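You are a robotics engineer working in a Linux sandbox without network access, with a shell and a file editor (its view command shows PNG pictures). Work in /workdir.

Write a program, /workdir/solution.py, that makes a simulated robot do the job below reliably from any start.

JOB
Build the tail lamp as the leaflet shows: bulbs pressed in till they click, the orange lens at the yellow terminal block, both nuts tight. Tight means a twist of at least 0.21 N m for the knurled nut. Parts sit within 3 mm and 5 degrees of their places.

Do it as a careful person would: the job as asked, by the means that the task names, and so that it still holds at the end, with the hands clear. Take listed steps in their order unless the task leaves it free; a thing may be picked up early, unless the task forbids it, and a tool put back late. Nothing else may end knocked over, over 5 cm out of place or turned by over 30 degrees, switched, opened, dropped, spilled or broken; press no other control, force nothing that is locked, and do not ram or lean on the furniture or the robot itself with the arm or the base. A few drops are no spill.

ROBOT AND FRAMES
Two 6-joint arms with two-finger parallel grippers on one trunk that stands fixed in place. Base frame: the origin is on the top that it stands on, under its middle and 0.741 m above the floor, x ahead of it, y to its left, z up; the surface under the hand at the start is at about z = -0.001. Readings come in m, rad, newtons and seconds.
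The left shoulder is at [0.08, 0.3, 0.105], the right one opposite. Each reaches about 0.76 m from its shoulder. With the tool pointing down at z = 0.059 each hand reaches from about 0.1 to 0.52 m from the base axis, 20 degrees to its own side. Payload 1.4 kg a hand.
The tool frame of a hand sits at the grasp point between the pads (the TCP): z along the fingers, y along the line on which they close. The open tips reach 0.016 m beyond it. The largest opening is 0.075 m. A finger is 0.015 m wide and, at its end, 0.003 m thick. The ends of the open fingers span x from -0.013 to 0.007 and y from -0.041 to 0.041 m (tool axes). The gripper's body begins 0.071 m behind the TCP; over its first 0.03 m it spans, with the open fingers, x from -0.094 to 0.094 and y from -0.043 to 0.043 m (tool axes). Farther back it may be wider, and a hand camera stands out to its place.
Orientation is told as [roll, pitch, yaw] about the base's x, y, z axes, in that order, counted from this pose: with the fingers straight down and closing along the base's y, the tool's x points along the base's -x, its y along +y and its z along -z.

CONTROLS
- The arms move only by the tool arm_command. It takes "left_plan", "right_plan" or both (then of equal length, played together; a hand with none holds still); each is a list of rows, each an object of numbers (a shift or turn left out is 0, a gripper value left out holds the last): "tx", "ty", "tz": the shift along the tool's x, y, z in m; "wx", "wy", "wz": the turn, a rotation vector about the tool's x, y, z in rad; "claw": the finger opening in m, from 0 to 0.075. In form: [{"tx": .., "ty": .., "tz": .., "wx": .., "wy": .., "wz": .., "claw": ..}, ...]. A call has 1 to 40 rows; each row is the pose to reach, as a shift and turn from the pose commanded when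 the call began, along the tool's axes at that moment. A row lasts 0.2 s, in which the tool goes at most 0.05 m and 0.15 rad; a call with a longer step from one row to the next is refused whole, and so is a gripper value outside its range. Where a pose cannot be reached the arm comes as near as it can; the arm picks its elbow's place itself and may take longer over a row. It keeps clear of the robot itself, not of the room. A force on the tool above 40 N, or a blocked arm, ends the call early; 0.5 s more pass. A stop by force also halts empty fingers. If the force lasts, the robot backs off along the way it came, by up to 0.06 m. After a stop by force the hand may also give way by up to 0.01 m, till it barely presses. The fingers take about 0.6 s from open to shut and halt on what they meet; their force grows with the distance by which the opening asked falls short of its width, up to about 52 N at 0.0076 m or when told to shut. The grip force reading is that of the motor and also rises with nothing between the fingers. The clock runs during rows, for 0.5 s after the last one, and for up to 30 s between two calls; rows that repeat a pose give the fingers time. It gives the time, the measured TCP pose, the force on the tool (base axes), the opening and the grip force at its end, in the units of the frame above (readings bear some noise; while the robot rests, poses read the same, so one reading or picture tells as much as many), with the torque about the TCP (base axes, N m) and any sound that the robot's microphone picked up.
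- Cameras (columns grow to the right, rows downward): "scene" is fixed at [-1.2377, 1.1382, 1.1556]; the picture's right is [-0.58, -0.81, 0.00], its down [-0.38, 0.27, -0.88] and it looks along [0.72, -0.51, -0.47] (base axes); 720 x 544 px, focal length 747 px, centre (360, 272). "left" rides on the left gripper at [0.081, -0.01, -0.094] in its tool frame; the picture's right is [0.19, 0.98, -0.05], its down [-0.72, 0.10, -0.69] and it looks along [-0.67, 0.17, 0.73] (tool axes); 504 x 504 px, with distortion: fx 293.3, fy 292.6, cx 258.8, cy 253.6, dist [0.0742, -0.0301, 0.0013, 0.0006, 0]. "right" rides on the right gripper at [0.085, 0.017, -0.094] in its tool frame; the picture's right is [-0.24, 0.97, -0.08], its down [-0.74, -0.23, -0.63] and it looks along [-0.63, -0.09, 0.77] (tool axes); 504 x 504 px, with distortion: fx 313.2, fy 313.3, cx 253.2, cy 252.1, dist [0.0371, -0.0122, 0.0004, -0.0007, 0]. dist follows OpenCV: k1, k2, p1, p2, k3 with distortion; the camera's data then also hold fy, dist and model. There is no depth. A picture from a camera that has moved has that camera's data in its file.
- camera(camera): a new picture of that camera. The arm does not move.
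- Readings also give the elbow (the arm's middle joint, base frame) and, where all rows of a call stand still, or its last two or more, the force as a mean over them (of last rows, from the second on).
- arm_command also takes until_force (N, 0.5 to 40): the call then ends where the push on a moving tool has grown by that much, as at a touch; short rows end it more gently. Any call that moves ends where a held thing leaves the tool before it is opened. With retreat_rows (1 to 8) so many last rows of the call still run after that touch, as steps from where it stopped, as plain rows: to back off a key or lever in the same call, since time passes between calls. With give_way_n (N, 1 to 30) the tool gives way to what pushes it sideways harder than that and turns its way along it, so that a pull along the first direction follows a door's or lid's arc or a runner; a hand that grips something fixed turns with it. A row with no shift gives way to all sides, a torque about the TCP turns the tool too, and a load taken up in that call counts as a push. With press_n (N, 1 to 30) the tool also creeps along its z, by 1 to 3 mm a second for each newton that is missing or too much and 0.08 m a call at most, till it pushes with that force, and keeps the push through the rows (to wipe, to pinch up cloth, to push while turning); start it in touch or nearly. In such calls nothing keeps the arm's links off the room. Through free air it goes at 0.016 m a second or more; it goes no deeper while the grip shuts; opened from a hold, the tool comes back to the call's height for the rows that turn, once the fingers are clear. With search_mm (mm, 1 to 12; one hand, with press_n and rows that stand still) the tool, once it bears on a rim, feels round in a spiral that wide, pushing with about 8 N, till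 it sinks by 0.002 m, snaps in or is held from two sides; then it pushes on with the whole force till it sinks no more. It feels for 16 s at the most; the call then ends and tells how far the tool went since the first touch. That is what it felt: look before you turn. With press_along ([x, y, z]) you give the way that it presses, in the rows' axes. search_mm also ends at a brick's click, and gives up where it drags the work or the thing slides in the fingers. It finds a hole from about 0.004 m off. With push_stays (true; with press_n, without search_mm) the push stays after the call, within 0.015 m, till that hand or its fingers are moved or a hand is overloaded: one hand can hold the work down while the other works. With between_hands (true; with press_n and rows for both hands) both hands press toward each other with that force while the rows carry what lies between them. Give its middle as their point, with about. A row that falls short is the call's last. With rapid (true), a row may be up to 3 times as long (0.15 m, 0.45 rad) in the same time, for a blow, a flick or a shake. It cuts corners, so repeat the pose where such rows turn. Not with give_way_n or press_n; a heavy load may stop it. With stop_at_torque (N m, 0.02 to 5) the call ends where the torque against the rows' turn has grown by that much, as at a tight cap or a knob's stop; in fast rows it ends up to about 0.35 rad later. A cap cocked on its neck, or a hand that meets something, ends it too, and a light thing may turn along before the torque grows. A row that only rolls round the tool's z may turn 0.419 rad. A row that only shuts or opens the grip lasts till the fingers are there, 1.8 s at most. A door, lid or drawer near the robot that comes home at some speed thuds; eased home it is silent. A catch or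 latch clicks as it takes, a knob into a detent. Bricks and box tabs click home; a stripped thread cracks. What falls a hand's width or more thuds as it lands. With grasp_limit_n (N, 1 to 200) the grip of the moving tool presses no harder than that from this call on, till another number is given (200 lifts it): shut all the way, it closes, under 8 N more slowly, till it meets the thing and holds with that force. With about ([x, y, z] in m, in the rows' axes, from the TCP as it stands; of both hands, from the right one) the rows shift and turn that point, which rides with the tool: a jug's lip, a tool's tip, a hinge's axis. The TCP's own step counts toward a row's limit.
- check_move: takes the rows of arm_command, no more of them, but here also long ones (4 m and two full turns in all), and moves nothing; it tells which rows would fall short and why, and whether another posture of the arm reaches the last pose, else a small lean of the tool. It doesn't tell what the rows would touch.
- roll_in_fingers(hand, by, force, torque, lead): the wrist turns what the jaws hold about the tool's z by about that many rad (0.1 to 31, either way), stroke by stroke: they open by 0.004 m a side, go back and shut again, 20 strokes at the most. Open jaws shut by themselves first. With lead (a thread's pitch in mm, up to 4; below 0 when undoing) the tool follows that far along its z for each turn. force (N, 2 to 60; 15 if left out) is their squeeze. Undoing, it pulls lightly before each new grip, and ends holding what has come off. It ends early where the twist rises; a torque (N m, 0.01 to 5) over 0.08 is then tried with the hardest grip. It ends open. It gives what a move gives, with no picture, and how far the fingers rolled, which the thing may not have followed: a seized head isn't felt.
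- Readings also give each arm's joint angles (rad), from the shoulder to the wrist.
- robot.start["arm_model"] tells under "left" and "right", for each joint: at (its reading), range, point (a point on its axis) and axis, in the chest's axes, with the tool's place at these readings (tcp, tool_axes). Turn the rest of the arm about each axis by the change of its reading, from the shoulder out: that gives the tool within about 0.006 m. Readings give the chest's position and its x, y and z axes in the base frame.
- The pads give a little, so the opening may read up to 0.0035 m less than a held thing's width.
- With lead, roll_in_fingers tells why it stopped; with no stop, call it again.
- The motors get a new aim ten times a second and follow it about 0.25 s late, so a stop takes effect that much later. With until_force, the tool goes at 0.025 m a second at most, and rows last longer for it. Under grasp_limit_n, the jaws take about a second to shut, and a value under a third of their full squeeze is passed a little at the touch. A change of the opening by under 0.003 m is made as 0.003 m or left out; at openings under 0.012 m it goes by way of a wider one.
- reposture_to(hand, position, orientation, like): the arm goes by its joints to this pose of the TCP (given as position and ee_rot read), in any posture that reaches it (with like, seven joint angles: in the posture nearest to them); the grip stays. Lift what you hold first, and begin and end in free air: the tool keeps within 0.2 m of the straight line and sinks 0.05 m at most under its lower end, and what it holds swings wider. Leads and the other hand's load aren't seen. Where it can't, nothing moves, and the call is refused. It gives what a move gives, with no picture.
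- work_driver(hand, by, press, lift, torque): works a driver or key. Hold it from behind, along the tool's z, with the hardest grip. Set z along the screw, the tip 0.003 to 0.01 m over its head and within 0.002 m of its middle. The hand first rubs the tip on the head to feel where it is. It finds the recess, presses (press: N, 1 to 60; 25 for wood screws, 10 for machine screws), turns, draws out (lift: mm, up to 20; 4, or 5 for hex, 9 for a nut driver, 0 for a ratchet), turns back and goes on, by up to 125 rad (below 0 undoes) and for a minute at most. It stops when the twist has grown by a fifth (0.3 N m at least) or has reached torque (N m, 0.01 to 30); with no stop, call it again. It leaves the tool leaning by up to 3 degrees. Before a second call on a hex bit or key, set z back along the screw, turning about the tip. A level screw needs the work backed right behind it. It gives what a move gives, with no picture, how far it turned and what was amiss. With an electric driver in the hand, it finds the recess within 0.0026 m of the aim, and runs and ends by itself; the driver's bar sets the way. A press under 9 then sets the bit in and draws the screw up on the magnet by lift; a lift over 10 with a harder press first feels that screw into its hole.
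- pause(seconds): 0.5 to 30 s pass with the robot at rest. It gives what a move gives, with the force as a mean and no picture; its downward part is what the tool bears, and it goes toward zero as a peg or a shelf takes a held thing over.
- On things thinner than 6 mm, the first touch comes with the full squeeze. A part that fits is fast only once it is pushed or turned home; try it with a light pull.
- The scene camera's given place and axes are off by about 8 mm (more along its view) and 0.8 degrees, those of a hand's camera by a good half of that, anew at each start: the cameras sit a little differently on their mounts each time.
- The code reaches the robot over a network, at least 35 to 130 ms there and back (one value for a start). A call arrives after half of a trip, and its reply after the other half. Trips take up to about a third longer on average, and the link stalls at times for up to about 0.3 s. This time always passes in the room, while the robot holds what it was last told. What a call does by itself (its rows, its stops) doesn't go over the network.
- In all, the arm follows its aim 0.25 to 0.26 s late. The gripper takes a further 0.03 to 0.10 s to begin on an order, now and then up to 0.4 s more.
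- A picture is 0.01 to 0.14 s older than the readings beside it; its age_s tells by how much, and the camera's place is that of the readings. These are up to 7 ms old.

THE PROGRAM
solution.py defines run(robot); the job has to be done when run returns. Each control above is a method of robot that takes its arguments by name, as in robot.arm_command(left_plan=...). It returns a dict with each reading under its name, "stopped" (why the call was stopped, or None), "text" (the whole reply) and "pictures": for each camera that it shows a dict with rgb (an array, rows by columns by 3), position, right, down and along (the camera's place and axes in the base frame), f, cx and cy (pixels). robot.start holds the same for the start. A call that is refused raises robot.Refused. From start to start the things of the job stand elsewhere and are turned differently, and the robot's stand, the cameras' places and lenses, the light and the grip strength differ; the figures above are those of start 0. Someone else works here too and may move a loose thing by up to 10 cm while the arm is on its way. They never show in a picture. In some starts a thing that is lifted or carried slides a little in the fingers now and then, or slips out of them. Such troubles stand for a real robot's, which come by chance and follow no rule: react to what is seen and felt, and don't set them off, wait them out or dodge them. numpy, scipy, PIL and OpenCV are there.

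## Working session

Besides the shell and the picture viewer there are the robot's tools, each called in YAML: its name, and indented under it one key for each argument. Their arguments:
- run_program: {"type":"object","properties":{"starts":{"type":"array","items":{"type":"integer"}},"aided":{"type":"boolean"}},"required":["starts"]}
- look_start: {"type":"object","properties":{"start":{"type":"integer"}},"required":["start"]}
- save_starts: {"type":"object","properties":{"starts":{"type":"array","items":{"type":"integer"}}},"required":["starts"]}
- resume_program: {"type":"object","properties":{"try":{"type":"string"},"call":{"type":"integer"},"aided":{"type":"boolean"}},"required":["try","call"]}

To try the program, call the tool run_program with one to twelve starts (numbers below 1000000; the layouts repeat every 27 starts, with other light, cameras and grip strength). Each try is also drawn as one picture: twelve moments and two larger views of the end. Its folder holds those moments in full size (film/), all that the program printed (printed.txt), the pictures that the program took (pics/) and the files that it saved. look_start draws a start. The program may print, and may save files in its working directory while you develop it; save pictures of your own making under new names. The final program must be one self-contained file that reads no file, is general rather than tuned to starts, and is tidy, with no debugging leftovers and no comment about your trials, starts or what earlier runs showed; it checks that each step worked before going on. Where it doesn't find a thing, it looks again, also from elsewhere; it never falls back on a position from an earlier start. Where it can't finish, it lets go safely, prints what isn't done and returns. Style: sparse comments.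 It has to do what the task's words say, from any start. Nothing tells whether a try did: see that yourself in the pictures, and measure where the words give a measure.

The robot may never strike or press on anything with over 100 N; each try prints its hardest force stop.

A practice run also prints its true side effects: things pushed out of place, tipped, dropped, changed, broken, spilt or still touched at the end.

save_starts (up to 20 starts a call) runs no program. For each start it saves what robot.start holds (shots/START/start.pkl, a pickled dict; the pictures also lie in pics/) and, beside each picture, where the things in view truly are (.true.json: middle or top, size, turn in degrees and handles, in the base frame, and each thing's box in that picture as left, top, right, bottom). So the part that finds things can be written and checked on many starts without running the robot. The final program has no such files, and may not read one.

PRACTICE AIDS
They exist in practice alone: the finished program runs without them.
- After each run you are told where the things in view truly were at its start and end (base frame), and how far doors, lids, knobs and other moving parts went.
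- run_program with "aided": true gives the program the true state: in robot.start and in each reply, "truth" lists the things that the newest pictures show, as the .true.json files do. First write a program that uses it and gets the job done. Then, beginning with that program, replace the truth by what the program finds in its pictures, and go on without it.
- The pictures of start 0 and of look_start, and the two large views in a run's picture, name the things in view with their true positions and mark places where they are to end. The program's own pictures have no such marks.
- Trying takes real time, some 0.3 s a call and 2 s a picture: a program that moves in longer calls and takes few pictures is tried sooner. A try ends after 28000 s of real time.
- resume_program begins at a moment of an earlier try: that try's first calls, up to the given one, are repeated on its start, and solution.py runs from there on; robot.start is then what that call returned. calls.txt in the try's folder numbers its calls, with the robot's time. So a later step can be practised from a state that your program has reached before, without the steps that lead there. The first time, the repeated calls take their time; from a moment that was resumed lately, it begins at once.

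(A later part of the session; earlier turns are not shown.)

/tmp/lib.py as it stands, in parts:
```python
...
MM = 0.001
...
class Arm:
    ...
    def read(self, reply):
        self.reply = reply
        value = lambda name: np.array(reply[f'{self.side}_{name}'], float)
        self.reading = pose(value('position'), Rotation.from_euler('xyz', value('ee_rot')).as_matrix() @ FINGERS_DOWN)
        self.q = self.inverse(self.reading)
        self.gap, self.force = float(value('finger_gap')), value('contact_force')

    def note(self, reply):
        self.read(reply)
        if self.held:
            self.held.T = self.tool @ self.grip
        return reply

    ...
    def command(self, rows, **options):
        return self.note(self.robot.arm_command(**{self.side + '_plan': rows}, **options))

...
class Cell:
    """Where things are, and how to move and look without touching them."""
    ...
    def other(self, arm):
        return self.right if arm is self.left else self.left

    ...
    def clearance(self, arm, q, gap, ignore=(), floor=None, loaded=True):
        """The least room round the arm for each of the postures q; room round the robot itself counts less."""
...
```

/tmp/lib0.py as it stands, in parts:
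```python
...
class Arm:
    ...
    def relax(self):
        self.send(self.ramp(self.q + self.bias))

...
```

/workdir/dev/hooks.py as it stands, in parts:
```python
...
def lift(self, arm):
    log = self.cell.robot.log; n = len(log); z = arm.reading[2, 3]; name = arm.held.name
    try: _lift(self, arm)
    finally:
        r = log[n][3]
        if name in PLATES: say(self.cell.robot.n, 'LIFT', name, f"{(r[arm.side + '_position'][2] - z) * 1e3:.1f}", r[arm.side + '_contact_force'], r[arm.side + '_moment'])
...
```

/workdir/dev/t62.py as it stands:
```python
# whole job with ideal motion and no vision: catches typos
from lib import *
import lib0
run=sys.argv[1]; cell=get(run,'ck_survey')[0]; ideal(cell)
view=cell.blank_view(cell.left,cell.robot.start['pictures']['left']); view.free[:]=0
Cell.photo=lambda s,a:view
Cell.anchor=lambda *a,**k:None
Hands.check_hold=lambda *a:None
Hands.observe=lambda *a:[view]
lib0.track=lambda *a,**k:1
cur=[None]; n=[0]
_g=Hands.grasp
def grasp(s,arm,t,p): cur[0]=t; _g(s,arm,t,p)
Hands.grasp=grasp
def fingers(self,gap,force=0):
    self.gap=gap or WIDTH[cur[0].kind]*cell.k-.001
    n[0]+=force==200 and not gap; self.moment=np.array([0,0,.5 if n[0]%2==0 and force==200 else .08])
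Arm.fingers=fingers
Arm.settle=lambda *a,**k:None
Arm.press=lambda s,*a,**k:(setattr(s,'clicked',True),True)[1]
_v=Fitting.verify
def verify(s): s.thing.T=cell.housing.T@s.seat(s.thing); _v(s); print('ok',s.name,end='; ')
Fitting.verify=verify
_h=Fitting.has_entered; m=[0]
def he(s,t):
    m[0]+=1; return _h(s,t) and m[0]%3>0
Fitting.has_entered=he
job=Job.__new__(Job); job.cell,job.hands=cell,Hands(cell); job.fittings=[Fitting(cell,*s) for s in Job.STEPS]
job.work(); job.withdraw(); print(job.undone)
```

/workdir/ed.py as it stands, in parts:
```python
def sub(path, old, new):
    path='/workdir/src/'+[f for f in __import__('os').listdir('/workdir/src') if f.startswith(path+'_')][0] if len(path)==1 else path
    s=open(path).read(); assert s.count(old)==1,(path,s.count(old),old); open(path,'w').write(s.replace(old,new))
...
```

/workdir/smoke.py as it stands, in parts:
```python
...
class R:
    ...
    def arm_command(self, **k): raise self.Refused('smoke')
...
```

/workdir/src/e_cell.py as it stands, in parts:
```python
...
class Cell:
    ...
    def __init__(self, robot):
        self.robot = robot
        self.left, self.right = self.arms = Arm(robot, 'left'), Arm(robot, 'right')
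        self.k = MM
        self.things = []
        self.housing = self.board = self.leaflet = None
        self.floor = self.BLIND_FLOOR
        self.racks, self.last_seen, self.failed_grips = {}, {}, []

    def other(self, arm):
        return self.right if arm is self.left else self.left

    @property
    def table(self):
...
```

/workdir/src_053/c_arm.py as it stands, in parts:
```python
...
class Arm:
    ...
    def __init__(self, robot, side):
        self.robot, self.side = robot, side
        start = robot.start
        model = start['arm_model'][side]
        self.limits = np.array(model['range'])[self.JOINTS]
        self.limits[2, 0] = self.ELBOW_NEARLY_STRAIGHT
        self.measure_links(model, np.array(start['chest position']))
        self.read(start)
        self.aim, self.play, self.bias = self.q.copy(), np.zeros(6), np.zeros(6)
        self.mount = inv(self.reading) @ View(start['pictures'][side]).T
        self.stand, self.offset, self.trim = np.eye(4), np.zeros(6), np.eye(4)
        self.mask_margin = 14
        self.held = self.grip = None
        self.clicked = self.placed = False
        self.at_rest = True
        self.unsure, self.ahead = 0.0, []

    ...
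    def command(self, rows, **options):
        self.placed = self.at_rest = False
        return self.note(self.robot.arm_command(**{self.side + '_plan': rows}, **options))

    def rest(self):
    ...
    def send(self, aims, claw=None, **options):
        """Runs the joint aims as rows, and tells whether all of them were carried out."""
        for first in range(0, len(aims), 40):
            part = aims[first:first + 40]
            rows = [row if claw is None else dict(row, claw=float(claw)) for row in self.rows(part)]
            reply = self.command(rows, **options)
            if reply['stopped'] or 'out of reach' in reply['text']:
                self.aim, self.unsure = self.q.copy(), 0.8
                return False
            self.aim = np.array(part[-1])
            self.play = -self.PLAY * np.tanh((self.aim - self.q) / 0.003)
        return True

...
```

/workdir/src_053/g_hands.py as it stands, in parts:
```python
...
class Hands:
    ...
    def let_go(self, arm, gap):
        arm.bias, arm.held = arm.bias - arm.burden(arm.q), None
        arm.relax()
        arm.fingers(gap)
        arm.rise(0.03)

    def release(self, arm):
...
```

```bash
cd /workdir; cat dev/hooks.py dev/dbg.py dev/r_p5.py build.sh ed.py smoke.py; grep -n "\.other(" -r dev/*.py | head -40; cat lint.py
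```

```text
class Spy:
    def __init__(self, robot, n=0):
        self.r, self.n, self.start, self.Refused, self.log, self.truth = robot, n, robot.start, robot.Refused, [], {}
    def __getattr__(self, name):
        f = getattr(self.r, name)
        def call(**k):
            self.n += 1
            r = f(**k)
            for t in r.get('truth', []): self.truth[t['name']] = t
            if name in ('check_move', 'camera') and 'heard' in r['text']: say(self.n, name, 'heard', r.get('heard'))
            if name == 'check_move':
                if 'fall short' in r['text']: say(self.n, 'CHECK', r['text'][:260])
            elif name != 'camera':
                self.log.append((self.n, name, k, {a: b for a, b in r.items() if a not in ('pictures', 'truth')}))
                odd = {a: b for a, b in r.items() if not a.startswith(('left_', 'right_', 'chest', 'time', 'text', 'pictures', 'truth', 'head')) and 'joints allow' not in a and b}
                if odd: say(self.n, name, odd)
            return r
        return call
SHOT = [0]
def snap(cell, views, things, tag, point=None, scale=2):
    ims = [overlay(v, things, cell.things, scale, None if point is None else (point, 800)) for v in views]
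    SHOT[0] += 1; cv2.imwrite(f'o{cell.robot.n:04d}_{tag.replace(" ", "_")}.jpg', np.hstack(ims))
def rel(cell, t):
    M = inv(cell.housing.T) @ t.T
    return f'{M[:3, 3] / cell.k} ax {np.degrees(M[:2, 2])} yaw {np.degrees(np.arctan2(M[1, 0], M[0, 0])):.2f}'
def _wrap(cls, name, after):
    f = getattr(cls, name)
    def g(self, *a, **k):
        r = f(self, *a, **k); after(self, r, *a, **k); return r
    setattr(cls, name, g)
def _obs(self, views, arm):
    c, t = self.cell, arm.held
    dump((c, views, t, arm), c.robot, f'd{c.robot.n:04d}_obs.pkl')
    say(c.robot.n, 'observe', t.name, rel(c, t), 'sup', np.array([support(x, [v], c.things) for x in (t, c.housing) for v in views]).ravel(), 'trim', twist_of(arm.trim, arm.tool[:3, 3]) * 1e3, 'grip', arm.grip[:3, 3] * 1e3, np.degrees(turn_of(arm.grip[:3, :3] @ FINGERS_DOWN)), 'H', c.housing.T[:2, 3] * 1e3)
    snap(c, views, c.lamp + [t], 'obs_' + t.name, *((None, 2) if t.kind in PLATES else (t.T[:3, 3], 3)))
_wrap(Hands, 'observe', _obs)
_settle = Arm.settle
def settle(self, T, points, tol, *a, **k):
    n, e = self.robot.n, self.error(T, points, tol); r = _settle(self, T, points, tol, *a, **k)
    say(self.robot.n, '  settle', self.side, f'{e:.1f} -> {self.error(T, points, tol):.1f} in', self.robot.n - n, ((put(T, points) - put(self.tool, points)) * 1e3).ravel()); return r
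Arm.settle = settle
_track = track
def track(thing, views, scene, doubt, **k):
    T = thing.T; r = _track(thing, views, scene, doubt, **k)
    caller = sys._getframe(1).f_code.co_name.replace("approach", "grasp")
    if caller != 'examine':
        if caller != 'check_hold' or r < 0.65: say('  track', caller, thing.name, f'{r:.2f} credit {credit(thing, views, scene) if thing.name in MARKS else 0:.2f}', twist_of(thing.T @ inv(T), thing.pivot) * 1e3)
        if caller != 'check_hold' or r < 0.65: snap(CELL[0], views, [thing], caller + '_' + thing.name)
        if caller == 'verify': say(CELL[0].robot.n, 'VERIFY', thing.name, f'{r:.2f}', rel(CELL[0], thing))
        if caller != 'check_hold' or r < 0.6: dump((CELL[0], views, thing, T), CELL[0].robot, f'd{CELL[0].robot.n:04d}_{caller}.pkl')
    return r
CELL = [None]
def save(cell, tag, *more):
    dump((cell, cell.robot.n, cell.robot.start, more), cell.robot, f'ck_{tag}.pkl'); say('CHECKPOINT', tag, cell.robot.n)
def restore(robot, run, tag):
    spy = Spy(robot)
    cell, spy.n, spy.start, more = load(f'/workdir/runs/{run}_start{os.getcwd().split("start")[-1].split("_")[0]}/ck_{tag}.pkl', spy)
    CELL[0] = cell; cell.__dict__.setdefault('failed_grips', [])
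    for a in cell.arms: a.ahead = []; a.__dict__.setdefault('placed', False); a.at_rest = False
    for t in cell.lamp:
        if t.seat is None and t.kind in ('housing', 'block'): t.seat = t.relative
    return (cell, *more)
def holes(cell, t):
    M = inv(cell.housing.T) @ t.T
    P = put(M, np.outer(STUDS, X) * cell.k) / cell.k
    P = P[np.argsort(P[:, 0])]
    return f'{(P - np.outer(STUDS, X) - 55.9 * Z).ravel()} roll {np.degrees(M[1, 2]):.1f}'
def _before(cls, name, before):
    f = getattr(cls, name)
    def g(self, *a, **k):
        before(self, *a, **k); return f(self, *a, **k)
    setattr(cls, name, g)
JOB = [None]
def left_to_do(job): return [(f.name, f.x) for f in job.undone]
def _att(self):
    say(self.cell.robot.n, 'STEP', self.name, self.x, f'cpu {time.process_time():.0f}'); save(self.cell, f'{self.cell.robot.n}', left_to_do(JOB[0]))
_before(Fitting, 'attempt', _att)
_before(Fitting, 'enter', lambda s: save(s.cell, f'{s.cell.robot.n}', left_to_do(JOB[0])))
_before(Fitting, 'screw_on', lambda s: save(s.cell, f'{s.cell.robot.n}', left_to_do(JOB[0])))
def print(*a): say(CELL[0].robot.n, 'PRINT', *a)
_before(Hands, 'grasp', lambda s, arm, t, plan: say(s.cell.robot.n, 'GRASP', arm.side, t.name, t.pivot * 1e3, t.axis, f'cost {plan[0]:.1f} tilt', np.degrees(plan[2][0, 2]).round(), 'gap', round(plan[3] * 1e3)))
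_examine = Survey.examine
SEEN = []
def examine(self, thing, views):
    r = _examine(self, thing, views); SEEN.append((r, thing)); return r
Survey.examine = examine
def _search(self, r, name, places, views, wanted=1, guesses=()):
    c = self.cell; say(c.robot.n, 'SEARCH', name, [t.pivot * 1e3 for t in r], np.array(sorted([m for m, _ in SEEN])[::-1][:wanted + 2]), f'cpu {time.process_time():.0f}'); SEEN.clear()
    if sys._getframe(2).f_code.co_name == 'hunt':
        snap(c, views, r + c.lamp, 'hunt_' + name); dump((c, views, name, places[::7], r), c.robot, f'd{c.robot.n:04d}_hunt.pkl')
_wrap(Survey, 'search', _search)
def begin(robot):
    job = JOB[0] = Job(Spy(robot)); CELL[0] = job.cell; job.prepare(); save(job.cell, 'survey', left_to_do(job))
    return job
def resume(robot, run, tag):
    cell, steps = restore(robot, run, tag)
    job = JOB[0] = Job.__new__(Job); job.cell, job.hands = cell, Hands(cell)
    job.fittings = [Fitting(cell, *s) for s in Job.STEPS]
    for f in job.fittings:
        if (f.name, f.x) not in steps: f.thing = min((t for t in cell.lamp if t.name == f.name), key=lambda t: abs(t.seat[0, 3] / cell.k - f.x), default=None)
    return job
_turn_nut = Fitting.turn_nut
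def turn_nut(self, stroke, near):
    log = self.cell.robot.log; n = len(log); r = _turn_nut(self, stroke, near)
    say(self.cell.robot.n, 'TURN', f'{self.place_of(self.thing)[1]:.1f}', len(stroke), r, ' '.join(f'{e[3][self.arm.side + "_moment"][2] * 100:.0f}' for e in log[n + 1:]))
    return r
Fitting.turn_nut = turn_nut
_lift = Hands.lift
def lift(self, arm):
    log = self.cell.robot.log; n = len(log); z = arm.reading[2, 3]; name = arm.held.name
    try: _lift(self, arm)
    finally:
        r = log[n][3]
        if name in PLATES: say(self.cell.robot.n, 'LIFT', name, f"{(r[arm.side + '_position'][2] - z) * 1e3:.1f}", r[arm.side + '_contact_force'], r[arm.side + '_moment'])
Hands.lift = lift
def _prep(self, r): save(self.cell, 'survey', left_to_do(self))
_wrap(Job, 'prepare', _prep)
def _init(self, r, robot): JOB[0] = self; CELL[0] = self.cell
_wrap(Job, '__init__', _init)

# ======== dev only
import pickle, time, os, sys, traceback
np.set_printoptions(suppress=True, linewidth=200, precision=2)
def overlay(view, things, scene, scale=2, crop=None):
    im = cv2.resize(np.uint8(view.rgb[..., ::-1]), None, fx=scale, fy=scale, interpolation=cv2.INTER_CUBIC)
    im = (255 * (im / 255.) ** 0.8).astype(np.uint8)
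    m = cv2.resize(view.free, None, fx=scale, fy=scale, interpolation=cv2.INTER_NEAREST)
    cv2.drawContours(im, cv2.findContours(m, cv2.RETR_LIST, cv2.CHAIN_APPROX_SIMPLE)[0], -1, (255, 255, 0), 1)
    for t in things:
        P, _ = outline(t, view, scene)
        col = {'housing': (0, 0, 255), 'board': (255, 0, 255), 'leaflet': (255, 0, 255)}.get(t.kind, (255, 60, 0) if t.reach < .05 else (0, 255, 0))
        for p in view.project(P): cv2.circle(im, tuple(np.round(((p + .5) * scale - .5) * 16).astype(int)), 16, col, -1, cv2.LINE_AA, 4)
    if crop is not None:
        c = np.clip(view.project(crop[0]), 0, 503) * scale
        im = cv2.getRectSubPix(im, (crop[1], crop[1]), (float(c[0]), float(c[1])))
    return im
def _vget(self):
    d = dict(self.__dict__); d['maps'] = {}; d['distances'] = None; d.pop('image'); d['free'] = np.packbits(d['free']); return d
def _vset(self, d):
    self.__dict__.update(d); self.image = cv2.GaussianBlur(self.rgb.astype(np.float32), (0, 0), 0.7); self.free = np.unpackbits(self.free).reshape(self.rgb.shape[:2])
View.__getstate__, View.__setstate__ = _vget, _vset
class _P(pickle.Pickler):
    def persistent_id(self, o):
        if o is self.robot: return 'robot'
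        if isinstance(o, type) and globals().get(o.__name__) is o and o.__module__ == View.__module__: return 'cls:' + o.__name__
class _U(pickle.Unpickler):
    def persistent_load(self, k): return self.robot if k == 'robot' else globals()[k[4:]]
def dump(obj, robot, name):
    with open(name, 'wb') as f:
        p = _P(f); p.robot = robot; p.dump(obj)
def load(name, robot=None):
    with open(name, 'rb') as f:
        u = _U(f); u.robot = robot; return u.load()
def say(*a):
    with open('log.txt', 'a') as f: f.write(' '.join(map(str, a)) + '\n')
def _tset(self, d):
    if 'T' in d: d['relative'] = d.pop('T'); d['carrier'] = None
    self.seat = None; self.__dict__.update(d); self.shape = SHAPES[self.kind]
Thing.__setstate__ = _tset
_run = run
def run(robot):
    try: _run(Spy(robot))
    except Exception: say('EXC', traceback.format_exc())
    import resource; say(f'cpu {time.process_time():.0f} rss {resource.getrusage(0).ru_maxrss // 1024}')
    pickle.dump(CELL[0].robot.log, open('calls.pkl', 'wb'))
#!/bin/bash
cd /workdir; cat src/[a-h]_*.py > solution.py
for f in "$@"; do cat dev/$f.py >> solution.py; done
python3 lint.py
def sub(path, old, new):
    path='/workdir/src/'+[f for f in __import__('os').listdir('/workdir/src') if f.startswith(path+'_')][0] if len(path)==1 else path
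    s=open(path).read(); assert s.count(old)==1,(path,s.count(old),old); open(path,'w').write(s.replace(old,new))
def cut(path, a, b, new):
    path='/workdir/src/'+[f for f in __import__('os').listdir('/workdir/src') if f.startswith(path+'_')][0] if len(path)==1 else path
    s=open(path).read(); assert s.count(a)==1,(a,s.count(a)); i=s.index(a); j=len(s) if b is None else s.index(b,i+1); open(path,'w').write(s[:i]+new+s[j:])
import runpy, pickle, os
os.makedirs('/tmp/smoke', exist_ok=True); os.chdir('/tmp/smoke'); open('log.txt','w')
class R:
    class Refused(Exception): pass
    start = pickle.load(open('/workdir/shots/1/start.pkl','rb'))
    def check_move(self, **k): return {'text': 'ok'}
    def arm_command(self, **k): raise self.Refused('smoke')
    camera = pause = arm_command
runpy.run_path('/workdir/solution.py')['run'](R())
print(open('log.txt').read()[-700:])
dev/r_cal2.py:13:            cell.park(cell.other(arm))
dev/t50.py:9:    other=cell.other(arm)
dev/t51.py:9:    other=cell.other(arm)
dev/t55.py:9:    o=cell.other(arm)
import dis,builtins,sys,re
src=open('/workdir/solution.py').read(); code=compile(src,'solution.py','exec'); g={'__name__':'x'}; exec(code,g)
def walk(c):
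    for i in dis.get_instructions(c):
        if i.opname=='LOAD_GLOBAL' and i.argval not in g and not hasattr(builtins,i.argval): print('UNDEFINED',i.argval,'in',c.co_name)
    for k in c.co_consts:
        if hasattr(k,'co_code'): walk(k)
walk(code)
known=set(re.findall(r'def (\w+)',src))|{m for l in src.split('\n') if '=' in l for m in re.findall(r'\.(\w+)',l.rsplit(' = ',1)[0])}|set(re.findall(r'^    ([A-Z_]+|pivot) =',src,re.M))
for o,a in set(re.findall(r'\b(self|cell|arm|H|handler|survey|thing|view)\.(\w+)',src)):
    if a not in known: print('ATTR?',o,a)
if len(sys.argv)>1:
    for n in set(re.findall(r'def (\w+)',src))|{n for n in g if n.isupper()}:
        if len(re.findall(r'\b'+n+r'\b',src))<2: print('UNUSED',n)
    for i,l in enumerate(src.split('\n')):
        if len(l)>120: print('LONG',i+1,len(l))
```

```bash
cd /workdir; cat src/a_geom.py src/b_shapes.py
```

```text
"""Builds the tail lamp: reflector, bulbs, gasket, lenses, bezel, nuts.

The arms first calibrate themselves against the housing. From then on every part is located by
fitting its outline to the hand cameras' pictures: where it lies, in the hand, and in its seat.
"""
import itertools
from contextlib import suppress

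import cv2
import numpy as np
from numpy.linalg import inv, norm
from scipy.linalg import block_diag
from scipy.optimize import least_squares
from scipy.spatial.transform import Rotation

cv2.setNumThreads(1)
RNG = np.random.default_rng(0)
MM = 0.001
X, Y, Z = np.eye(3)
FINGERS_DOWN = np.diag([-1.0, 1.0, -1.0])


class Setback(Exception):
    """A step went wrong in a way that another attempt may mend."""


class Lost(Setback):
    """A part is not where, or not as, it was thought to be."""

    def __init__(self, thing, how):
        super().__init__(f'the {thing.name} {how}')
        self.thing = thing


# ---------------------------------------------------------------- geometry

def turn(v):
    return Rotation.from_rotvec(v).as_matrix()


def about(axis, angle):
    return turn(np.multiply.outer(angle, axis))


def turn_of(R):
    return Rotation.from_matrix(R[..., :3, :3]).as_rotvec()


def unit(v):
    return v / (norm(v, axis=-1, keepdims=True) + 1e-12)


def between(a, b):
    return np.arccos(np.clip((unit(a) * unit(b)).sum(-1), -1, 1))


def swing(a, b):
    """The shortest turn that takes direction a to direction b."""
    return turn(unit(np.cross(a, b + 1e-7 * (X + Y))) * np.asarray(between(a, b))[..., None])


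def pose(p=np.zeros(3), R=np.eye(3)):
    p = np.asarray(p, float)
    T = np.zeros(np.broadcast_shapes(p.shape[:-1], R.shape[:-2]) + (4, 4))
    T[..., :3, :3], T[..., :3, 3], T[..., 3, 3] = R, p, 1
    return T


def put(T, P):
    P = np.asarray(P, float)
    if P.ndim == 1:
        return T[..., :3, :3] @ P + T[..., :3, 3]
    return P @ np.swapaxes(T[..., :3, :3], -1, -2) + T[..., None, :3, 3]


def twist(x, pivot):
    """The motion that shifts the pivot by x[:3] and turns about it by x[3:]."""
    R = turn(x[..., 3:])
    return pose(pivot + x[..., :3] - R @ pivot, R)


def twist_of(T, pivot):
    return np.concatenate([put(T, pivot) - pivot, turn_of(T)], -1)


def shifted(T, d):
    return pose(d) @ T


def line(A, B, step=0.01):
    """Poses on the straight way from A to B, without A."""
    x = twist_of(B @ inv(A), A[:3, 3])
    n = int(max(norm(x[:3]), 0.2 * norm(x[3:])) / step) + 1
    return twist(np.outer(np.arange(1, n + 1) / n, x), A[:3, 3]) @ A


def grid(*axes):
    return np.stack(np.meshgrid(*axes, indexing='ij'), -1).reshape(-1, len(axes))


def ring(r, z, n=8):
    a = np.arange(n) * 2 * np.pi / n
    return np.c_[r * np.cos(a), r * np.sin(a), np.full(n, z)]


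def to_segment(P, a, b):
    u = np.clip(((P - a) * (b - a)).sum(-1) / ((b - a) ** 2).sum(-1), 0, 1)
    return norm(P - a - u[..., None] * (b - a), axis=-1)


# ---------------------------------------------------------------- shapes, in mm at nominal size

def circle(centre, r):
    a = np.linspace(0, 2 * np.pi, int(10 + 1.1 * r), endpoint=False)
    N = np.c_[np.cos(a), np.sin(a), 0 * a]
    return np.asarray(centre) + r * N, N


def along_rim(N):
    return N[:, [1, 0, 2]] * [-1, 1, 0]


def stroke(a, b, n):
    a, b = np.array(a, float), np.array(b, float)
    return a + np.outer((np.arange(n) + 0.5) / n, b - a), np.tile(unit(b - a), (n, 1))


def joined(pieces):
    return tuple(np.concatenate(column) for column in zip(*pieces))


def span(start, step, low, high):
    step = np.where(np.abs(step) < 1e-9, 1e-9, step)
    a, b = (low - start) / step, (high - start) / step
    return np.minimum(a, b), np.maximum(a, b)


def chord(start, step, r):
    a, b = (step ** 2).sum(-1) + 1e-12, step @ start
    root = np.sqrt(np.maximum(b * b - a * (start @ start - r * r), 0))
    return (-b - root) / a, (-b + root) / a


def overlap(*spans):
    """Where rays from the eye (0) to their points (1) are inside all of the spans."""
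    low, high = np.max([s[0] for s in spans], 0), np.min([s[1] for s in spans], 0)
    return np.maximum(low, 0), np.minimum(high, 1)


def outside(a, b):
    return np.hypot(np.maximum(a, 0), np.maximum(b, 0)) + np.minimum(np.maximum(a, b), 0)


class Drum:
    def __init__(self, r, z0, z1, x=0.0, rims=(0, 1), bore=0.0):
        self.r, self.z, self.c, self.rims, self.bore = r, (z0, z1), np.array([x, 0.0]), rims, bore

    def edges(self, eye):
        d = eye[:2] - self.c
        half = np.arccos(min(1, self.r / (norm(d) + 1e-9)))
        pieces = []
        for a in np.arctan2(d[1], d[0]) + np.array([-half, half]):
            x, y = self.c + self.r * np.array([np.cos(a), np.sin(a)])
            count = int((self.z[1] - self.z[0]) * norm(d) / norm(eye - [*self.c, self.z[0]]) / 2) if half else 0
            pieces.append(stroke((x, y, self.z[0]), (x, y, self.z[1]), count))
        for end in self.rims:
            for r in filter(None, (self.r, self.bore)):
                P, N = circle([*self.c, self.z[end]], r)
                pieces.append((P, along_rim(N)))
        return joined(pieces)

    def hides(self, eye, P):
        d = P - eye
        low, high = overlap(chord(eye[:2] - self.c, d[:, :2], self.r - 0.2),
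                            span(eye[2], d[:, 2], self.z[0] + 0.2, self.z[1] - 0.2))
        return low < high

    def distance(self, P):
        return outside(norm(P[..., :2] - self.c, axis=-1) - self.r,
                       np.maximum(self.z[0] - P[..., 2], P[..., 2] - self.z[1]))


class Ball:
    """A sphere or the cap of one above a floor; with some fullness its outline is that of a barrel."""

    def __init__(self, r, z, floor=-np.inf, fullness=0.0):
        self.r, self.c, self.floor, self.fullness = r, z * Z, floor, fullness

    def edges(self, eye):
        e = eye - self.c
        k = min(self.r / norm(e), 0.99)
        R, N = swing(Z, e), circle(0 * Z, 2 * self.r)[1]
        n = (N * np.sqrt(1 - k * k) + k * Z) @ R.T
        parts = np.c_[norm(n[:, :2], axis=1), np.abs(n[:, 2])] + 1e-9
        power = 2 - self.fullness
        gain = (parts / norm(parts, power, axis=1, keepdims=True)) ** (power - 1) / parts
        P = self.c + self.r * n * gain[:, [0, 0, 1]]
        keep = P[:, 2] > self.floor
        return P[keep], (along_rim(N) @ R.T)[keep]

    def hides(self, eye, P):
        d = P - eye
        low, high = overlap(chord(eye - self.c, d, self.r - 0.2), span(eye[2], d[:, 2], self.floor + 0.2, 1e9))
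        return low < high

    def distance(self, P):
        return np.maximum(norm(P - self.c, axis=-1) - self.r, self.floor - P[..., 2])


class Slab:
    """A flat block with rounded corners and holes along its middle line. Lips are holes that show no wall."""

    def __init__(self, a, b, z0, z1, corner=0.5, at=(0, 0), holes=(), lips=(), rims=(0, 1), step=7.0):
        self.half, self.z, self.corner, self.c = np.array([a, b]), (z0, z1), corner, np.array(at, float)
        self.holes, self.lips, self.rims = holes, lips, rims
        pieces = []
        for sign in (1, -1):
            for p, q in (((a - corner, b, 0), (corner - a, b, 0)), ((a, corner - b, 0), (a, b - corner, 0))):
                length = norm(np.subtract(p, q))
                P, T = stroke(sign * np.array(p), sign * np.array(q), int(length / step + min(length / 8, 4)) + 1)
                pieces.append((P, -along_rim(T)))
        if corner > 4:
            N = circle(0 * Z, 2)[1] @ about(Z, np.pi / 12)
            pieces.append((np.sign(N) * [a - corner, b - corner, 0] + corner * N, N))
        for x, r in (*holes, *lips):
            P, N = circle(x * X, r)
            pieces.append((P, -N))
        P, self.N = joined(pieces)
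        self.wall = (z1 - z0) * (np.arange(len(P), 0, -1) > sum(len(circle(Z, r)[0]) for _, r in lips))
        self.P = P + [*at, 0]

    def edges(self, eye):
        ray = eye - self.P - self.z[1] * Z
        wall_px = 290 * self.wall * (ray * self.N).sum(1) / (ray ** 2).sum(1)
        pieces = [(self.P[:0], self.N[:0])]
        for end in self.rims:
            facing = (eye[2] > self.z[end]) == bool(end)
            keep = (wall_px > 1.8) | (facing & (wall_px < 0.9))
            pieces.append((self.P[keep] + self.z[end] * Z, along_rim(self.N[keep])))
        return joined(pieces)

    def hides(self, eye, P):
        d = P - eye
        inner = self.half - 0.3 * self.corner - 0.2
        low, high = overlap(*(span(eye[i] - self.c[i], d[:, i], -inner[i], inner[i]) for i in (0, 1)),
                            span(eye[2], d[:, 2], self.z[0] + 0.1, self.z[1] - 0.1))
        hidden = low < high
        ends = eye[:2] - self.c + np.stack([low, high])[..., None] * d[:, :2]
        for x, r in self.holes:
            hidden &= (norm(ends - [x, 0], axis=-1) > r + 0.2).any(0)
        for x, r in self.lips:
            hidden &= norm(ends[0] - [x, 0], axis=-1) > r + 0.2
        return hidden

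    def distance(self, P):
        q = np.abs(P[..., :2] - self.c) - self.half + self.corner
        return outside(outside(q[..., 0], q[..., 1]) - self.corner,
                       np.maximum(self.z[0] - P[..., 2], P[..., 2] - self.z[1]))


SOCKETS, STUDS = (-56.0, 0.0, 56.0), (-112.0, 112.0)
DECK, STUD_TOP, BOARD = 25.0, 55.0, 8.0
GLASS, GLASS_R = 25.7, 11.0
LEAFLET_LEAN = np.radians(60)
BLOCK = np.array([-82.5, -38.0, 20.0])
STUD_HOLES = [(x, 3.25) for x in STUDS]
SHAPES = {
    'housing': [Slab(131, 30, 0, DECK, 8.4, holes=[(x, 7.45) for x in SOCKETS], rims=(1,))]
               + [Drum(2.85, DECK, STUD_TOP - 1.5, x, rims=()) for x in STUDS],
    'block': [Slab(16.5, 8, 3, BLOCK[2], at=BLOCK[:2], rims=()), Slab(13, 3, 9, 12, at=(BLOCK[0], -49), rims=())],
    'board': [Slab(204.3, 124.3, 0, 0.3, rims=(1,), step=9), Slab(210, 130, -BOARD, 0, rims=())],
    'holders': [Slab(13.5, 13.5, 0, 9, at=(-110, y), rims=()) for y in (-55, 0, 55)],
    'leaflet': [Slab(a, b, -3, 0, at=(0, y), rims=(1,), step=20)
                for a, b, y in ((210, 151, 151), (67.5, 132, 142), (204, 44, 142))],
    'reflector': [Slab(128, 28, 0, 4, 8.5, holes=STUD_HOLES + [(x, 9) for x in SOCKETS])],
    'gasket': [Slab(128, 28, 0, 6, 8.5, holes=STUD_HOLES + [(x, 21) for x in SOCKETS])],
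    'bezel': [Slab(128, 28, 0, 5, 8.5, holes=STUD_HOLES, lips=[(x, r) for x in SOCKETS for r in (21.7, 24.2)])],
    'lens': [Drum(20.3, 0, 6.5, rims=(0,)), Drum(24.5, 6.5, 9), Drum(20.5, 9, 22), Ball(38, -10, 22)],
    'bulb': [Drum(7, 0, 16, rims=(0,)), Ball(GLASS_R, GLASS, fullness=0.2)],
    'glass': [Ball(GLASS_R, 0)],
    'nut': [Drum(8, 0, 5.5, rims=(0,)), Drum(13, 5.5, 16, bore=2.8)],
}
MIDDLE_AND_REACH = {'housing': (20, 140), 'block': (20, 115), 'board': (0, 250), 'holders': (0, 145),
                    'leaflet': (0, 380), 'reflector': (2, 132), 'gasket': (3, 132), 'bezel': (2, 132),
                    'lens': (14, 27), 'bulb': (GLASS, 27), 'glass': (0, 12), 'nut': (10, 16)}
PLATES = ('reflector', 'gasket', 'bezel')
LOAD_BALLS = {'lens': np.array([(x, y, 12, 14) for x in (-9, 9) for y in (-9, 9)]), 'nut': np.array([(0, 0, 8, 15)]),
              'bulb': np.array([(0, 0, GLASS, GLASS_R), (0, 0, 6, 9)]),
              **dict.fromkeys(PLATES, grid(range(-120, 121, 20), (-22, 0, 22), (3,), (7,)))}
WEIGHT = {'reflector': 1.6, 'bezel': 0.7, 'gasket': 0.2}  # N


class Thing:
    def __init__(self, kind, T, k, name=None):
        self.kind, self.k, self.name, self.shape = kind, k, name or kind, SHAPES[kind]
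        self.carrier, self.relative, self.seat = None, T, None

    @property
    def T(self):
        return self.carrier.T @ self.relative if self.carrier else self.relative

    @T.setter
    def T(self, T):
        self.relative = inv(self.carrier.T) @ T if self.carrier else T

    def ride(self, carrier):
        """From now on the thing moves with the carrier, or by itself if that is None."""
        self.carrier, self.T = carrier, self.T
        return self

    def at(self, P):
        return put(self.T, np.asarray(P) * self.k)

    def local(self, P):
        return (P - self.T[:3, 3]) @ self.T[:3, :3] / self.k

    @property
    def pivot(self):
        return self.at(MIDDLE_AND_REACH[self.kind][0] * Z)

    @property
    def reach(self):
        return MIDDLE_AND_REACH[self.kind][1] * self.k

    @property
    def axis(self):
        return self.T[:3, 2]

    def hides(self, eye, P):
        eye, P = self.local(eye), self.local(P)
        return np.any([part.hides(eye, P) for part in self.shape], 0)

    def edges(self, eye):
        P, tangent = joined([part.edges(self.local(eye)) for part in self.shape])
        P = self.at(P)
        seen = ~self.hides(eye, P)
        return P[seen], tangent[seen] @ self.T[:3, :3].T

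    def distance(self, P):
        P = self.local(P)
        return self.k * np.min([part.distance(P) for part in self.shape], 0)


# The hand, in mm in the tool's frame; a finger's y counts outward from its pad.
TIP, PAD = 0.016, 0.0115 * Z
FINGER_SECTIONS = [(16.5, -5, 3), (-6, -23, 6.5), (-30, -50, 17), (-44, -76, 24), (-51, -93, 29), (-63, -93, 29)]
FINGER_BALLS = np.array(
    [(x, 1.5, 14.5, 1.6) for x in (5.5, 1.5, -3)] + [(x, 2, 9, 2.2) for x in (5, -1, -7)]
    + [(x, 2.5, 2, 2.7) for x in (4.5, -4, -12.5)] + [(x, 3, -7, 3.5) for x in (4, -8, -20)]
    + [(x, 5.5, -19, 6) for x in (2, -13, -28)] + [(x, 9, -35, 10) for x in (-2, -23, -44)]
    + [(x, y, -56, 8) for x in (0, -30, -60, -86) for y in (6, 21)])
BODY_BALLS = np.array([(x, y, -75, 13) for x in (-4, -40, -76) for y in (-31, 0, 31)]
                      + [(-44, 0, z, 33) for z in (-105, -135, -170)] + [(10, 0, -121, 12), (45, 0, -116, 14)])


def hand_balls(gap):
    fingers = [(FINGER_BALLS * MM + [0, gap / 2, 0, 0]) * [1, side, 1, 1] for side in (1, -1)]
    return np.vstack(fingers + [BODY_BALLS * MM])


def hand_hulls(gap):
    rings = [grid((7.3, x), (0, y), (z,)) * MM + gap / 2 * Y for z, x, y in FINGER_SECTIONS]
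    hulls = [np.vstack(pair) * [1, side, 1] for pair in zip(rings, rings[1:]) for side in (1, -1)]
    return hulls + [grid((11, -90), (-48, 48), (-60, -87)) * MM]
```

```bash
cd /workdir; cp -r src src_054b; python3 - <<'E'
from ed import *
import re,glob
sub('c','''        self.robot, self.side = robot, side
''','''        self.robot, self.side, self.other = robot, side, None
''')
sub('c','''        self.placed = self.at_rest = False
        return self.note(self.robot.arm_command(**{self.side + '_plan': rows}, **options))
''','''        """Tells whether all rows were carried out. After a stop, the motors of both arms aim at where they are."""
        self.placed = self.at_rest = False
        reply = self.note(self.robot.arm_command(**{self.side + '_plan': rows}, **options))
        halted = [self, self.other] if reply['stopped'] else [self] * ('out of reach' in reply['text'])
        for arm in halted:
            arm.note(reply)
            arm.aim, arm.unsure = arm.q.copy(), 0.8
        return not halted
''')
sub('c','''            reply = self.command(rows, **options)
            if reply['stopped'] or 'out of reach' in reply['text']:
                self.aim, self.unsure = self.q.copy(), 0.8
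                return False
''','''            if not self.command(rows, **options):
                return False
''')
sub('c','''        """Runs the joint aims as rows, and tells whether all of them were carried out."""
''','')
sub('e','''    def other(self, arm):
        return self.right if arm is self.left else self.left

''','')
sub('e','''        self.k = MM
        self.things = []
''','''        self.left.other, self.right.other = self.right, self.left
        self.k = MM
        self.things = []
''')
for f in glob.glob('src/*.py'):
    s=open(f).read()
    t=re.sub(r'(?:self\.cell|cell|self)\.other\(((?:self\.)?arm)\)',r'\1.other',s)
    if t!=s: open(f,'w').write(t)
sub('h','''                arm.relax()
                self.hands.lift(arm)
''','''                arm.relax()
                if cell.clearance(arm, arm.q[None], arm.gap, floor=cell.table)[0] < 0.005:
                    self.hands.lift(arm)
''')
sub('dev/hooks.py','''    for a in cell.arms: a.ahead = [];''','''    cell.left.other, cell.right.other = cell.right, cell.left
    for a in cell.arms: a.ahead = [];''')
sub('dev/dbg.py','''Thing.__setstate__ = _tset''','''Thing.__setstate__ = _tset
def _cset(self, d):
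    self.__dict__.update(d); self.left.other, self.right.other = self.right, self.left
Cell.__setstate__ = _cset''')
E
grep -n "\.other" src/*.py; grep -n "\.command(" src/*.py dev/hooks.py dev/lib.py dev/t62.py; cat src/d_vision.py
```

```text
src/c_arm.py:17:        self.robot, self.side, self.other = robot, side, None
src/c_arm.py:164:        halted = [self, self.other] if reply['stopped'] else [self] * ('out of reach' in reply['text'])
src/e_cell.py:14:        self.left.other, self.right.other = self.right, self.left
src/e_cell.py:68:        theirs, their_radii = arm.other.claimed()
src/e_cell.py:139:        view, other = self.blank_view(arm, picture), arm.other
src/e_cell.py:170:        centres, radii = arm.other.claimed()
src/e_cell.py:254:            cell.park(arm.other)
src/f_survey.py:192:            cell.park(arm.other)
src/g_hands.py:132:            cell.park(arm.other)
src/g_hands.py:163:        views = [cell.photo(arm), cell.photo(arm.other)]
src/h_job.py:95:            cell.park(arm.other)
src/h_job.py:113:        cell, other = self.cell, self.arm.other
src/h_job.py:198:        cell.park(arm.other)
src/h_job.py:292:                cell.park(arm.other)
src/c_arm.py:179:            if not self.command(rows, **options):
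src/c_arm.py:283:        self.command([dict(claw=float(np.clip(gap, 0, 0.075)))] * 2, grasp_limit_n=force)
# ---------------------------------------------------------------- pictures

def greenness(rgb):
    return np.log((rgb[..., 1] + 10) / (rgb[..., 0] + 10))


def looks(tint, rgb):
    r, g, b = np.moveaxis(rgb, -1, 0)
    value = rgb.max(-1)
    saturation, warmth = 1 - (rgb.min(-1) + 1) / (value + 1), (g - b) / np.maximum(r - b, 1)
    return {'white': (saturation < 0.3) & (value > 80),
            'red': (r == value) & (saturation > 0.45) & (warmth < 0.22),
            'orange': (saturation > 0.45) & (warmth > 0.25) & (warmth < 0.9),
            'brass': (saturation > 0.3) & (warmth > 0.3) & (warmth < 1.4),
            'cork': (saturation > 0.3) & (warmth > 0.2) & (warmth < 0.9) & (value > 75),
            'black': (saturation < 0.3) | (value < 75)}[tint]


class View:
    """One picture with its camera. T takes camera coordinates to the base frame."""
    BINS = 8

    def __init__(self, picture):
        self.rgb = np.ascontiguousarray(picture['rgb'])
        self.focal = np.array([picture['f'], picture.get('fy', picture['f'])])
        self.centre = np.array([picture['cx'], picture['cy']]) - 0.5
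        self.distortion = [float(v) for v in picture.get('dist', np.zeros(5))]
        axes = np.column_stack([picture['right'], picture['down'], picture['along']])
        self.T = pose(picture['position'], Rotation.from_matrix(axes).as_matrix())
        self.image = cv2.GaussianBlur(self.rgb.astype(np.float32), (0, 0), 0.7)
        self.free = np.zeros(self.rgb.shape[:2], np.uint8)
        self.free[3:-3, 3:-3] = 1
        self.maps, self.distances = {}, None

    @property
    def eye(self):
        return self.T[:3, 3]

    pivot = eye

    def lens(self, C):
        depth = np.maximum(C[..., 2], 1e-3)
        x, y = C[..., 0] / depth, C[..., 1] / depth
        k1, k2, p1, p2, k3 = self.distortion
        r = np.minimum(x * x + y * y, 2.2)
        gain = 1 + r * (k1 + r * (k2 + r * k3)) + 2 * np.clip(p1 * y + p2 * x, -0.01, 0.01)
        return np.stack([x * gain + p2 * r, y * gain + p1 * r], -1) * self.focal + self.centre

    def project(self, P):
        return self.lens((P - self.eye) @ self.T[:3, :3])

    def cells(self, uv):
        rows, columns = self.free.shape
        return np.clip(uv[..., 1] + 0.5, 0, rows - 1).astype(int), np.clip(uv[..., 0] + 0.5, 0, columns - 1).astype(int)

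    def sees(self, P):
        return (self.free[self.cells(self.project(P))] > 0) & ((P - self.eye) @ self.T[:3, 2] > 0.02)

    def colours(self, uv):
        uv = uv.astype(np.float32)
        flat = uv.reshape(-1, uv.shape[-2], 2)
        return cv2.remap(self.image, flat, None, cv2.INTER_LINEAR, borderMode=cv2.BORDER_REPLICATE).reshape(
            uv.shape[:-1] + (3,))

    def blank(self, P, margin):
        """Leaves out what the convex hull of the points covers."""
        P = P[(P - self.eye) @ self.T[:3, 2] > 0.02]
        if len(P) > 2:
            hull = cv2.convexHull(np.clip(self.project(P), -3000, 3000).round().astype(np.int32))
            cv2.fillConvexPoly(self.free, hull, 0)
            cv2.polylines(self.free, [hull], True, 0, 2 * margin)

    def edge_distances(self):
        if self.distances is None:
            root = 16 * np.sqrt(cv2.GaussianBlur(self.image, (0, 0), 0.7) + 8)
            gx, gy = (cv2.Sobel(root, cv2.CV_32F, *order, scale=0.125) for order in ((1, 0), (0, 1)))
            xx, yy, xy = (cv2.transform(a * b, np.ones((1, 3))) for a, b in ((gx, gx), (gy, gy), (gx, gy)))
            normal, strength = 0.5 * np.arctan2(2 * xy, xx - yy), np.sqrt(xx + yy)
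            floor = max(2.0, 3.0 * float(np.percentile(strength[::4, ::4], 30)))
            parts = [(20 * strength * f(normal)).astype(np.int16) for f in (np.cos, np.sin)]
            found = cv2.Canny(*parts, 20 * floor, 34 * floor, L2gradient=True) > 0
            slot = np.floor(normal / np.pi * self.BINS).astype(int) % self.BINS
            self.distances = np.array([np.minimum(8 * cv2.distanceTransform(
                np.uint8(~(found & ((slot == b) | (slot == (b - 1) % self.BINS)))), cv2.DIST_L2, 3), 255)
                for b in range(self.BINS)], np.uint8)
        return self.distances

    def edge_map(self, blur):
        """For each edge direction: how near an edge is, less what chance would give round about."""
        if blur not in self.maps:
            table = (120 * np.exp(-0.5 * (np.arange(256) / 8 / blur) ** 2)).astype(np.uint8)
            size = int(16 + 10 * blur)
            near = [cv2.LUT(d, table) for d in self.edge_distances()]
            self.maps[blur] = np.array([m.view(np.int8) - cv2.blur(m, (size, size)).view(np.int8) for m in near])
        return self.maps[blur]

    def normals(self, P, tangent):
        uv = self.project(P)
        t = unit(self.project(P + 2e-4 * tangent) - uv)
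        return uv, np.stack([-t[..., 1], t[..., 0]], -1)

    def evidence(self, uv, normal, blur):
        slot = np.round(np.arctan2(normal[..., 1], normal[..., 0]) / np.pi * self.BINS).astype(int) % self.BINS
        cells = self.cells(uv)
        return self.edge_map(blur)[(slot, *cells)] * self.free[cells] / 120

    def match(self, P, tangent, reach, green_inside=False):
        """The likeliest picture edge across each model point: its place, normal and weight."""
        uv, normal = self.normals(P, tangent)
        steps = np.arange(-reach - 1, reach + 1.01, 0.5)
        across = uv[:, None] + normal[:, None] * steps[:, None]
        sideways = normal[:, None, ::-1] * [1, -1]
        profile = sum(self.colours(across + k * sideways) for k in (-1, 0, 1)) / 3
        slope = norm(profile[:, 2:] - profile[:, :-2], axis=2)
        slope *= 8 / np.sqrt(profile.mean((1, 2)) + 8)[:, None]
        inner = slope[:, 1:-1]
        merit = np.sqrt(inner) * np.exp(-0.8 * (steps[2:-2] / reach) ** 2)
        merit *= (inner >= slope[:, :-2]) & (inner > slope[:, 2:]) & (inner > 2)
        if green_inside:
            green = greenness(profile)
            merit *= green[:, :-4] - green[:, 4:] > 0.08
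        best, rows = merit.argmax(1), np.arange(len(P))
        a, b, c = (slope[rows, best + i] for i in range(3))
        found = merit[rows, best] > 0
        shift = np.where(found, steps[best + 2] + 0.25 * (a - c) / np.minimum(a - 2 * b + c, -1e-6), 0)
        return uv + normal * shift[:, None], normal, found * np.minimum(b / 6, 1)


def unhidden(view, P, things):
    keep = np.ones(len(P), bool)
    if len(P):
        middle = P.mean(0)
        spread = norm(P - middle, axis=1).max()
        for thing in things:
            if to_segment(thing.pivot, view.eye, middle) < thing.reach + spread:
                keep &= ~thing.hides(view.eye, P)
    return keep


def outline(thing, view, scene):
    """The edge points that the view shows, except where they graze something in front."""
    P, tangent = thing.edges(view.eye)
    keep = view.sees(P)
    P, tangent = P[keep], tangent[keep]
    aside = np.cross(tangent, P - view.eye)
    aside = 0.008 * aside + 0.002 * unit(aside)
    others = [other for other in scene if other is not thing and other.T[2, 3] > thing.T[2, 3] - 0.002]
    keep = unhidden(view, np.vstack([P + aside, P - aside]), others).reshape(2, -1).all(0)
    keep &= unhidden(view, P, [other for other in scene if other is not thing])
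    return P[keep], tangent[keep]


def agreement(thing, views, scene):
    """The visible points of the thing's outline, and how far the pictures bear out each."""
    pieces = [(np.zeros((0, 3)), np.zeros(0))]
    for view in views:
        P, tangent = outline(thing, view, scene)
        if len(P):
            target, normal, weight = view.match(P, tangent, 2, thing.kind == 'board')
            near = np.abs(((view.project(P) - target) * normal).sum(1)) < 0.9
            if thing.kind == 'bulb':
                local = thing.local(P)
                within = view.cells(view.project(thing.at(local * [0.65, 0.65, 0.7] + 2 * Z)))
                near &= looks('brass', view.image[within]) | (local[:, 2] > 16)
            pieces.append((P, np.minimum(1.5 * weight, 1) * near))
    return joined(pieces)


def support(thing, views, scene):
    """The share of the thing's visible outline that the pictures bear out, and its number of points."""
    good = agreement(thing, views, scene)[1]
    return good.sum() / (len(good) + 4), len(good)


def joint_support(things, views, scene):
    shares, counts = np.array([support(thing, views, scene) for thing in things]).T
    return shares @ counts / (counts.sum() + 10), counts.sum()


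def tint_share(tint, P, views, scene):
    """For each point: the share of the views showing it in which it has that tint, and their number."""
    votes = counts = np.zeros(len(P))
    for view in views:
        shown = view.sees(P)
        shown[shown] = unhidden(view, P[shown], scene)
        votes, counts = votes + shown * looks(tint, view.image[view.cells(view.project(P))]), counts + shown
    return votes / np.maximum(counts, 1), counts


def spread(shift, rise, tilt, yaw):
    return np.diag([shift, shift, rise, tilt, tilt, yaw]) ** 2 + 1e-12 * np.eye(6)


def fit(things, views, scene, doubts, reaches=(5, 3, 2, 1.5), noise=0.7):
    """Moves the things and cameras named in doubts, within their covariances, so that outlines meet edges.

    Returns the covariance that is left for each.
    """
    slots = {body: slice(6 * i, 6 * i + 6) for i, body in enumerate(doubts)}
    prior, moved = block_diag(*map(inv, doubts.values())), np.zeros(6 * len(slots))
    for stage, reach in enumerate(reaches):
        if stage % 2 == 0:
            outlines = [(thing, view, *outline(thing, view, scene)) for thing in things for view in views]
            outlines = [(thing, view, thing.local(P), T @ thing.T[:3, :3]) for thing, view, P, T in outlines if len(P)]
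        matches = [view.match(thing.at(P), T @ thing.T[:3, :3].T, reach, thing.kind == 'board')
                   for thing, view, P, T in outlines]
        for _ in range(3):
            A, b = prior.copy(), -prior @ moved
            for (thing, view, local, _), (target, normal, weight) in zip(outlines, matches):
                P = thing.at(local)
                values = ((view.project(P + 1e-5 * np.eye(4, 3)[:, None]) - target) * normal).sum(-1)
                miss, slope = values[3], (values[:3] - values[3]).T / 1e-5
                weight = weight / (1 + (miss / max(0.45, reach / 4)) ** 2) ** (1 + (reach <= 2)) / noise ** 2
                blocks = [(slots[body], sign * np.c_[slope, np.cross(P - body.pivot, slope)])
                          for body, sign in ((thing, 1), (thing.carrier, 1), (view, -1)) if body in slots]
                for rows, J in blocks:
                    b[rows] -= J.T @ (weight * miss)
                    for columns, K in blocks:
                        A[rows, columns] += J.T @ (weight[:, None] * K)
            step = np.linalg.solve(A, b)
            moved += step
            for body, slot in slots.items():
                body.T = twist(step[slot], body.pivot) @ body.T
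    covariance = inv(A)
    return {body: covariance[slot, slot] for body, slot in slots.items()}


def rate(motions, outlines, blur):
    """How well the outlines would meet picture edges after each of the motions."""
    total = np.zeros(len(motions))
    for view, P, tangent in outlines:
        thin = len(P) // 90 + 1
        P, tangent = P[::thin], tangent[::thin]
        for first in range(0, len(motions), 2000):
            M = motions[first:first + 2000]
            uv, normal = view.normals(put(M, P), tangent @ np.swapaxes(M[:, :3, :3], 1, 2))
            total[first:first + 2000] += thin * view.evidence(uv, normal, blur).sum(1)
    return total


def best_of(rated, count):
    return [entry for _, entry in sorted(rated, key=lambda pair: -pair[0])[:count]]


def peaks(places, scores, apart, count):
    order, chosen = np.argsort(-scores)[:4000], []
    while len(order) and len(chosen) < count:
        chosen.append(order[0])
        order = order[norm(places[order] - places[order[0]], axis=1) > apart]
    return chosen


def likely_motions(things, views, scene, doubt, pivot, draws=2500, count=5):
    """Random search for the common motions of the things that bring them onto picture edges."""
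    outlines = []
    for view in views:
        P, tangent = joined([thing.edges(view.eye) for thing in things])
        uv = view.project(P)
        keep = (np.abs(uv - view.centre) < view.centre + 40).all(1)
        keep &= unhidden(view, P, scene)
        if keep.any():
            outlines.append((view, P[keep], tangent[keep]))
    root = np.linalg.cholesky(doubt)
    x = RNG.normal(size=(draws, 6)) @ root.T
    marks = things[0].pivot + things[0].reach * np.vstack([np.eye(3), -np.eye(3)])
    places = views[0].project(put(twist(x, pivot), marks)).reshape(draws, -1)
    found = []
    for best in x[peaks(places, rate(twist(x, pivot), outlines, 4), 16, count)]:
        for size, blur in ((0.3, 4), (0.15, 4), (0.1, 1.5), (0.05, 1.5)):
            near = best + size * np.r_[np.zeros((1, 6)), RNG.normal(size=(120, 6))] @ root.T
            best = near[rate(twist(near, pivot), outlines, blur).argmax()]
        found.append(twist(best, pivot))
    return found


def best_fit(thing, starts, views, scene, doubt):
    """Fits the thing from each start, leaves it at the best result and returns its support."""
    results = []
    for thing.T in starts:
        fit([thing], views, scene, {thing: doubt})
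        share, count = support(thing, views, scene)
        results.append(((share - 0.25) * count, share, thing.T))
    _, share, thing.T = max(results, key=lambda result: result[0])
    return share


def orient_bulb(bulb, axes, views, scene):
    """With the glass where it is: the likeliest poses among those with these axes, by the look of the brass base."""
    scene, start, glass, results = [other for other in scene if other is not bulb], bulb.T, bulb.pivot, []
    for axis in axes:
        bulb.T = pose(glass - GLASS * bulb.k * axis, swing(start[:3, 2], axis) @ start[:3, :3])
        spots = bulb.at(grid((-3, 3), (-3, 3), (3, 7, 11)))
        shares, counts = tint_share('brass', spots, views, [Thing('glass', pose(glass), 1.15 * bulb.k)] + scene)
        edges = sum(view.evidence(*view.normals(*outline(bulb, view, scene)), 1.5).sum() for view in views)
        results.append(((shares @ counts + 2) / (counts.sum() + 4) * (edges + 1), bulb.T))
    bulb.T = start
    return best_of(results, 3)


def track(thing, views, scene, doubt, **search):
    others = [other for other in scene if other is not thing]
    motions = likely_motions([thing], views, others, doubt, thing.pivot, **search)
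    return best_fit(thing, [thing.T] + [M @ thing.T for M in motions], views, scene, doubt)


def sweep(thing, places, views, scene, blur, tile=0.06):
    """How well the thing, turned as it is, would meet picture edges with its origin at each of the places."""
    scores, counts, start = np.zeros(len(places)), np.zeros(len(places)), thing.T
    tiles = np.floor(places[:, :2] / tile) @ [1000, 1]
    for key in np.unique(tiles):
        members = np.flatnonzero(tiles == key)
        middle = places[members].mean(0)
        thing.T = pose(middle, start[:3, :3])
        for view in views:
            if not view.sees(places[members]).any() and thing.reach < tile:
                continue
            P, tangent = thing.edges(view.eye)
            thin = len(P) // (40 if thing.reach < 0.05 else 90) + 1
            P, normal = P[::thin], view.normals(P[::thin], tangent[::thin])[1]
            shown = members[unhidden(view, places[members] - middle + thing.pivot, scene)]
            uv = view.project(P + (places[shown] - middle)[:, None])
            scores[shown] += view.evidence(uv, normal, blur).sum(1) / len(P)
            counts[shown] += view.free[view.cells(uv)].mean(1)
    thing.T = start
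    return scores / (counts + 0.7)


def scan(thing, places, turns, views, scene, blur, tile):
    """For each of the turns, the few places that suit the thing best, as pairs of score and pose."""
    start, guesses = thing.T, []
    for R in turns:
        thing.T = pose(R=R)
        scores = sweep(thing, places, views, scene, blur, tile)
        guesses += [(scores[i], pose(places[i], R)) for i in peaks(places[:, :2], scores, 0.022, 5)]
    thing.T = start
    return guesses
```

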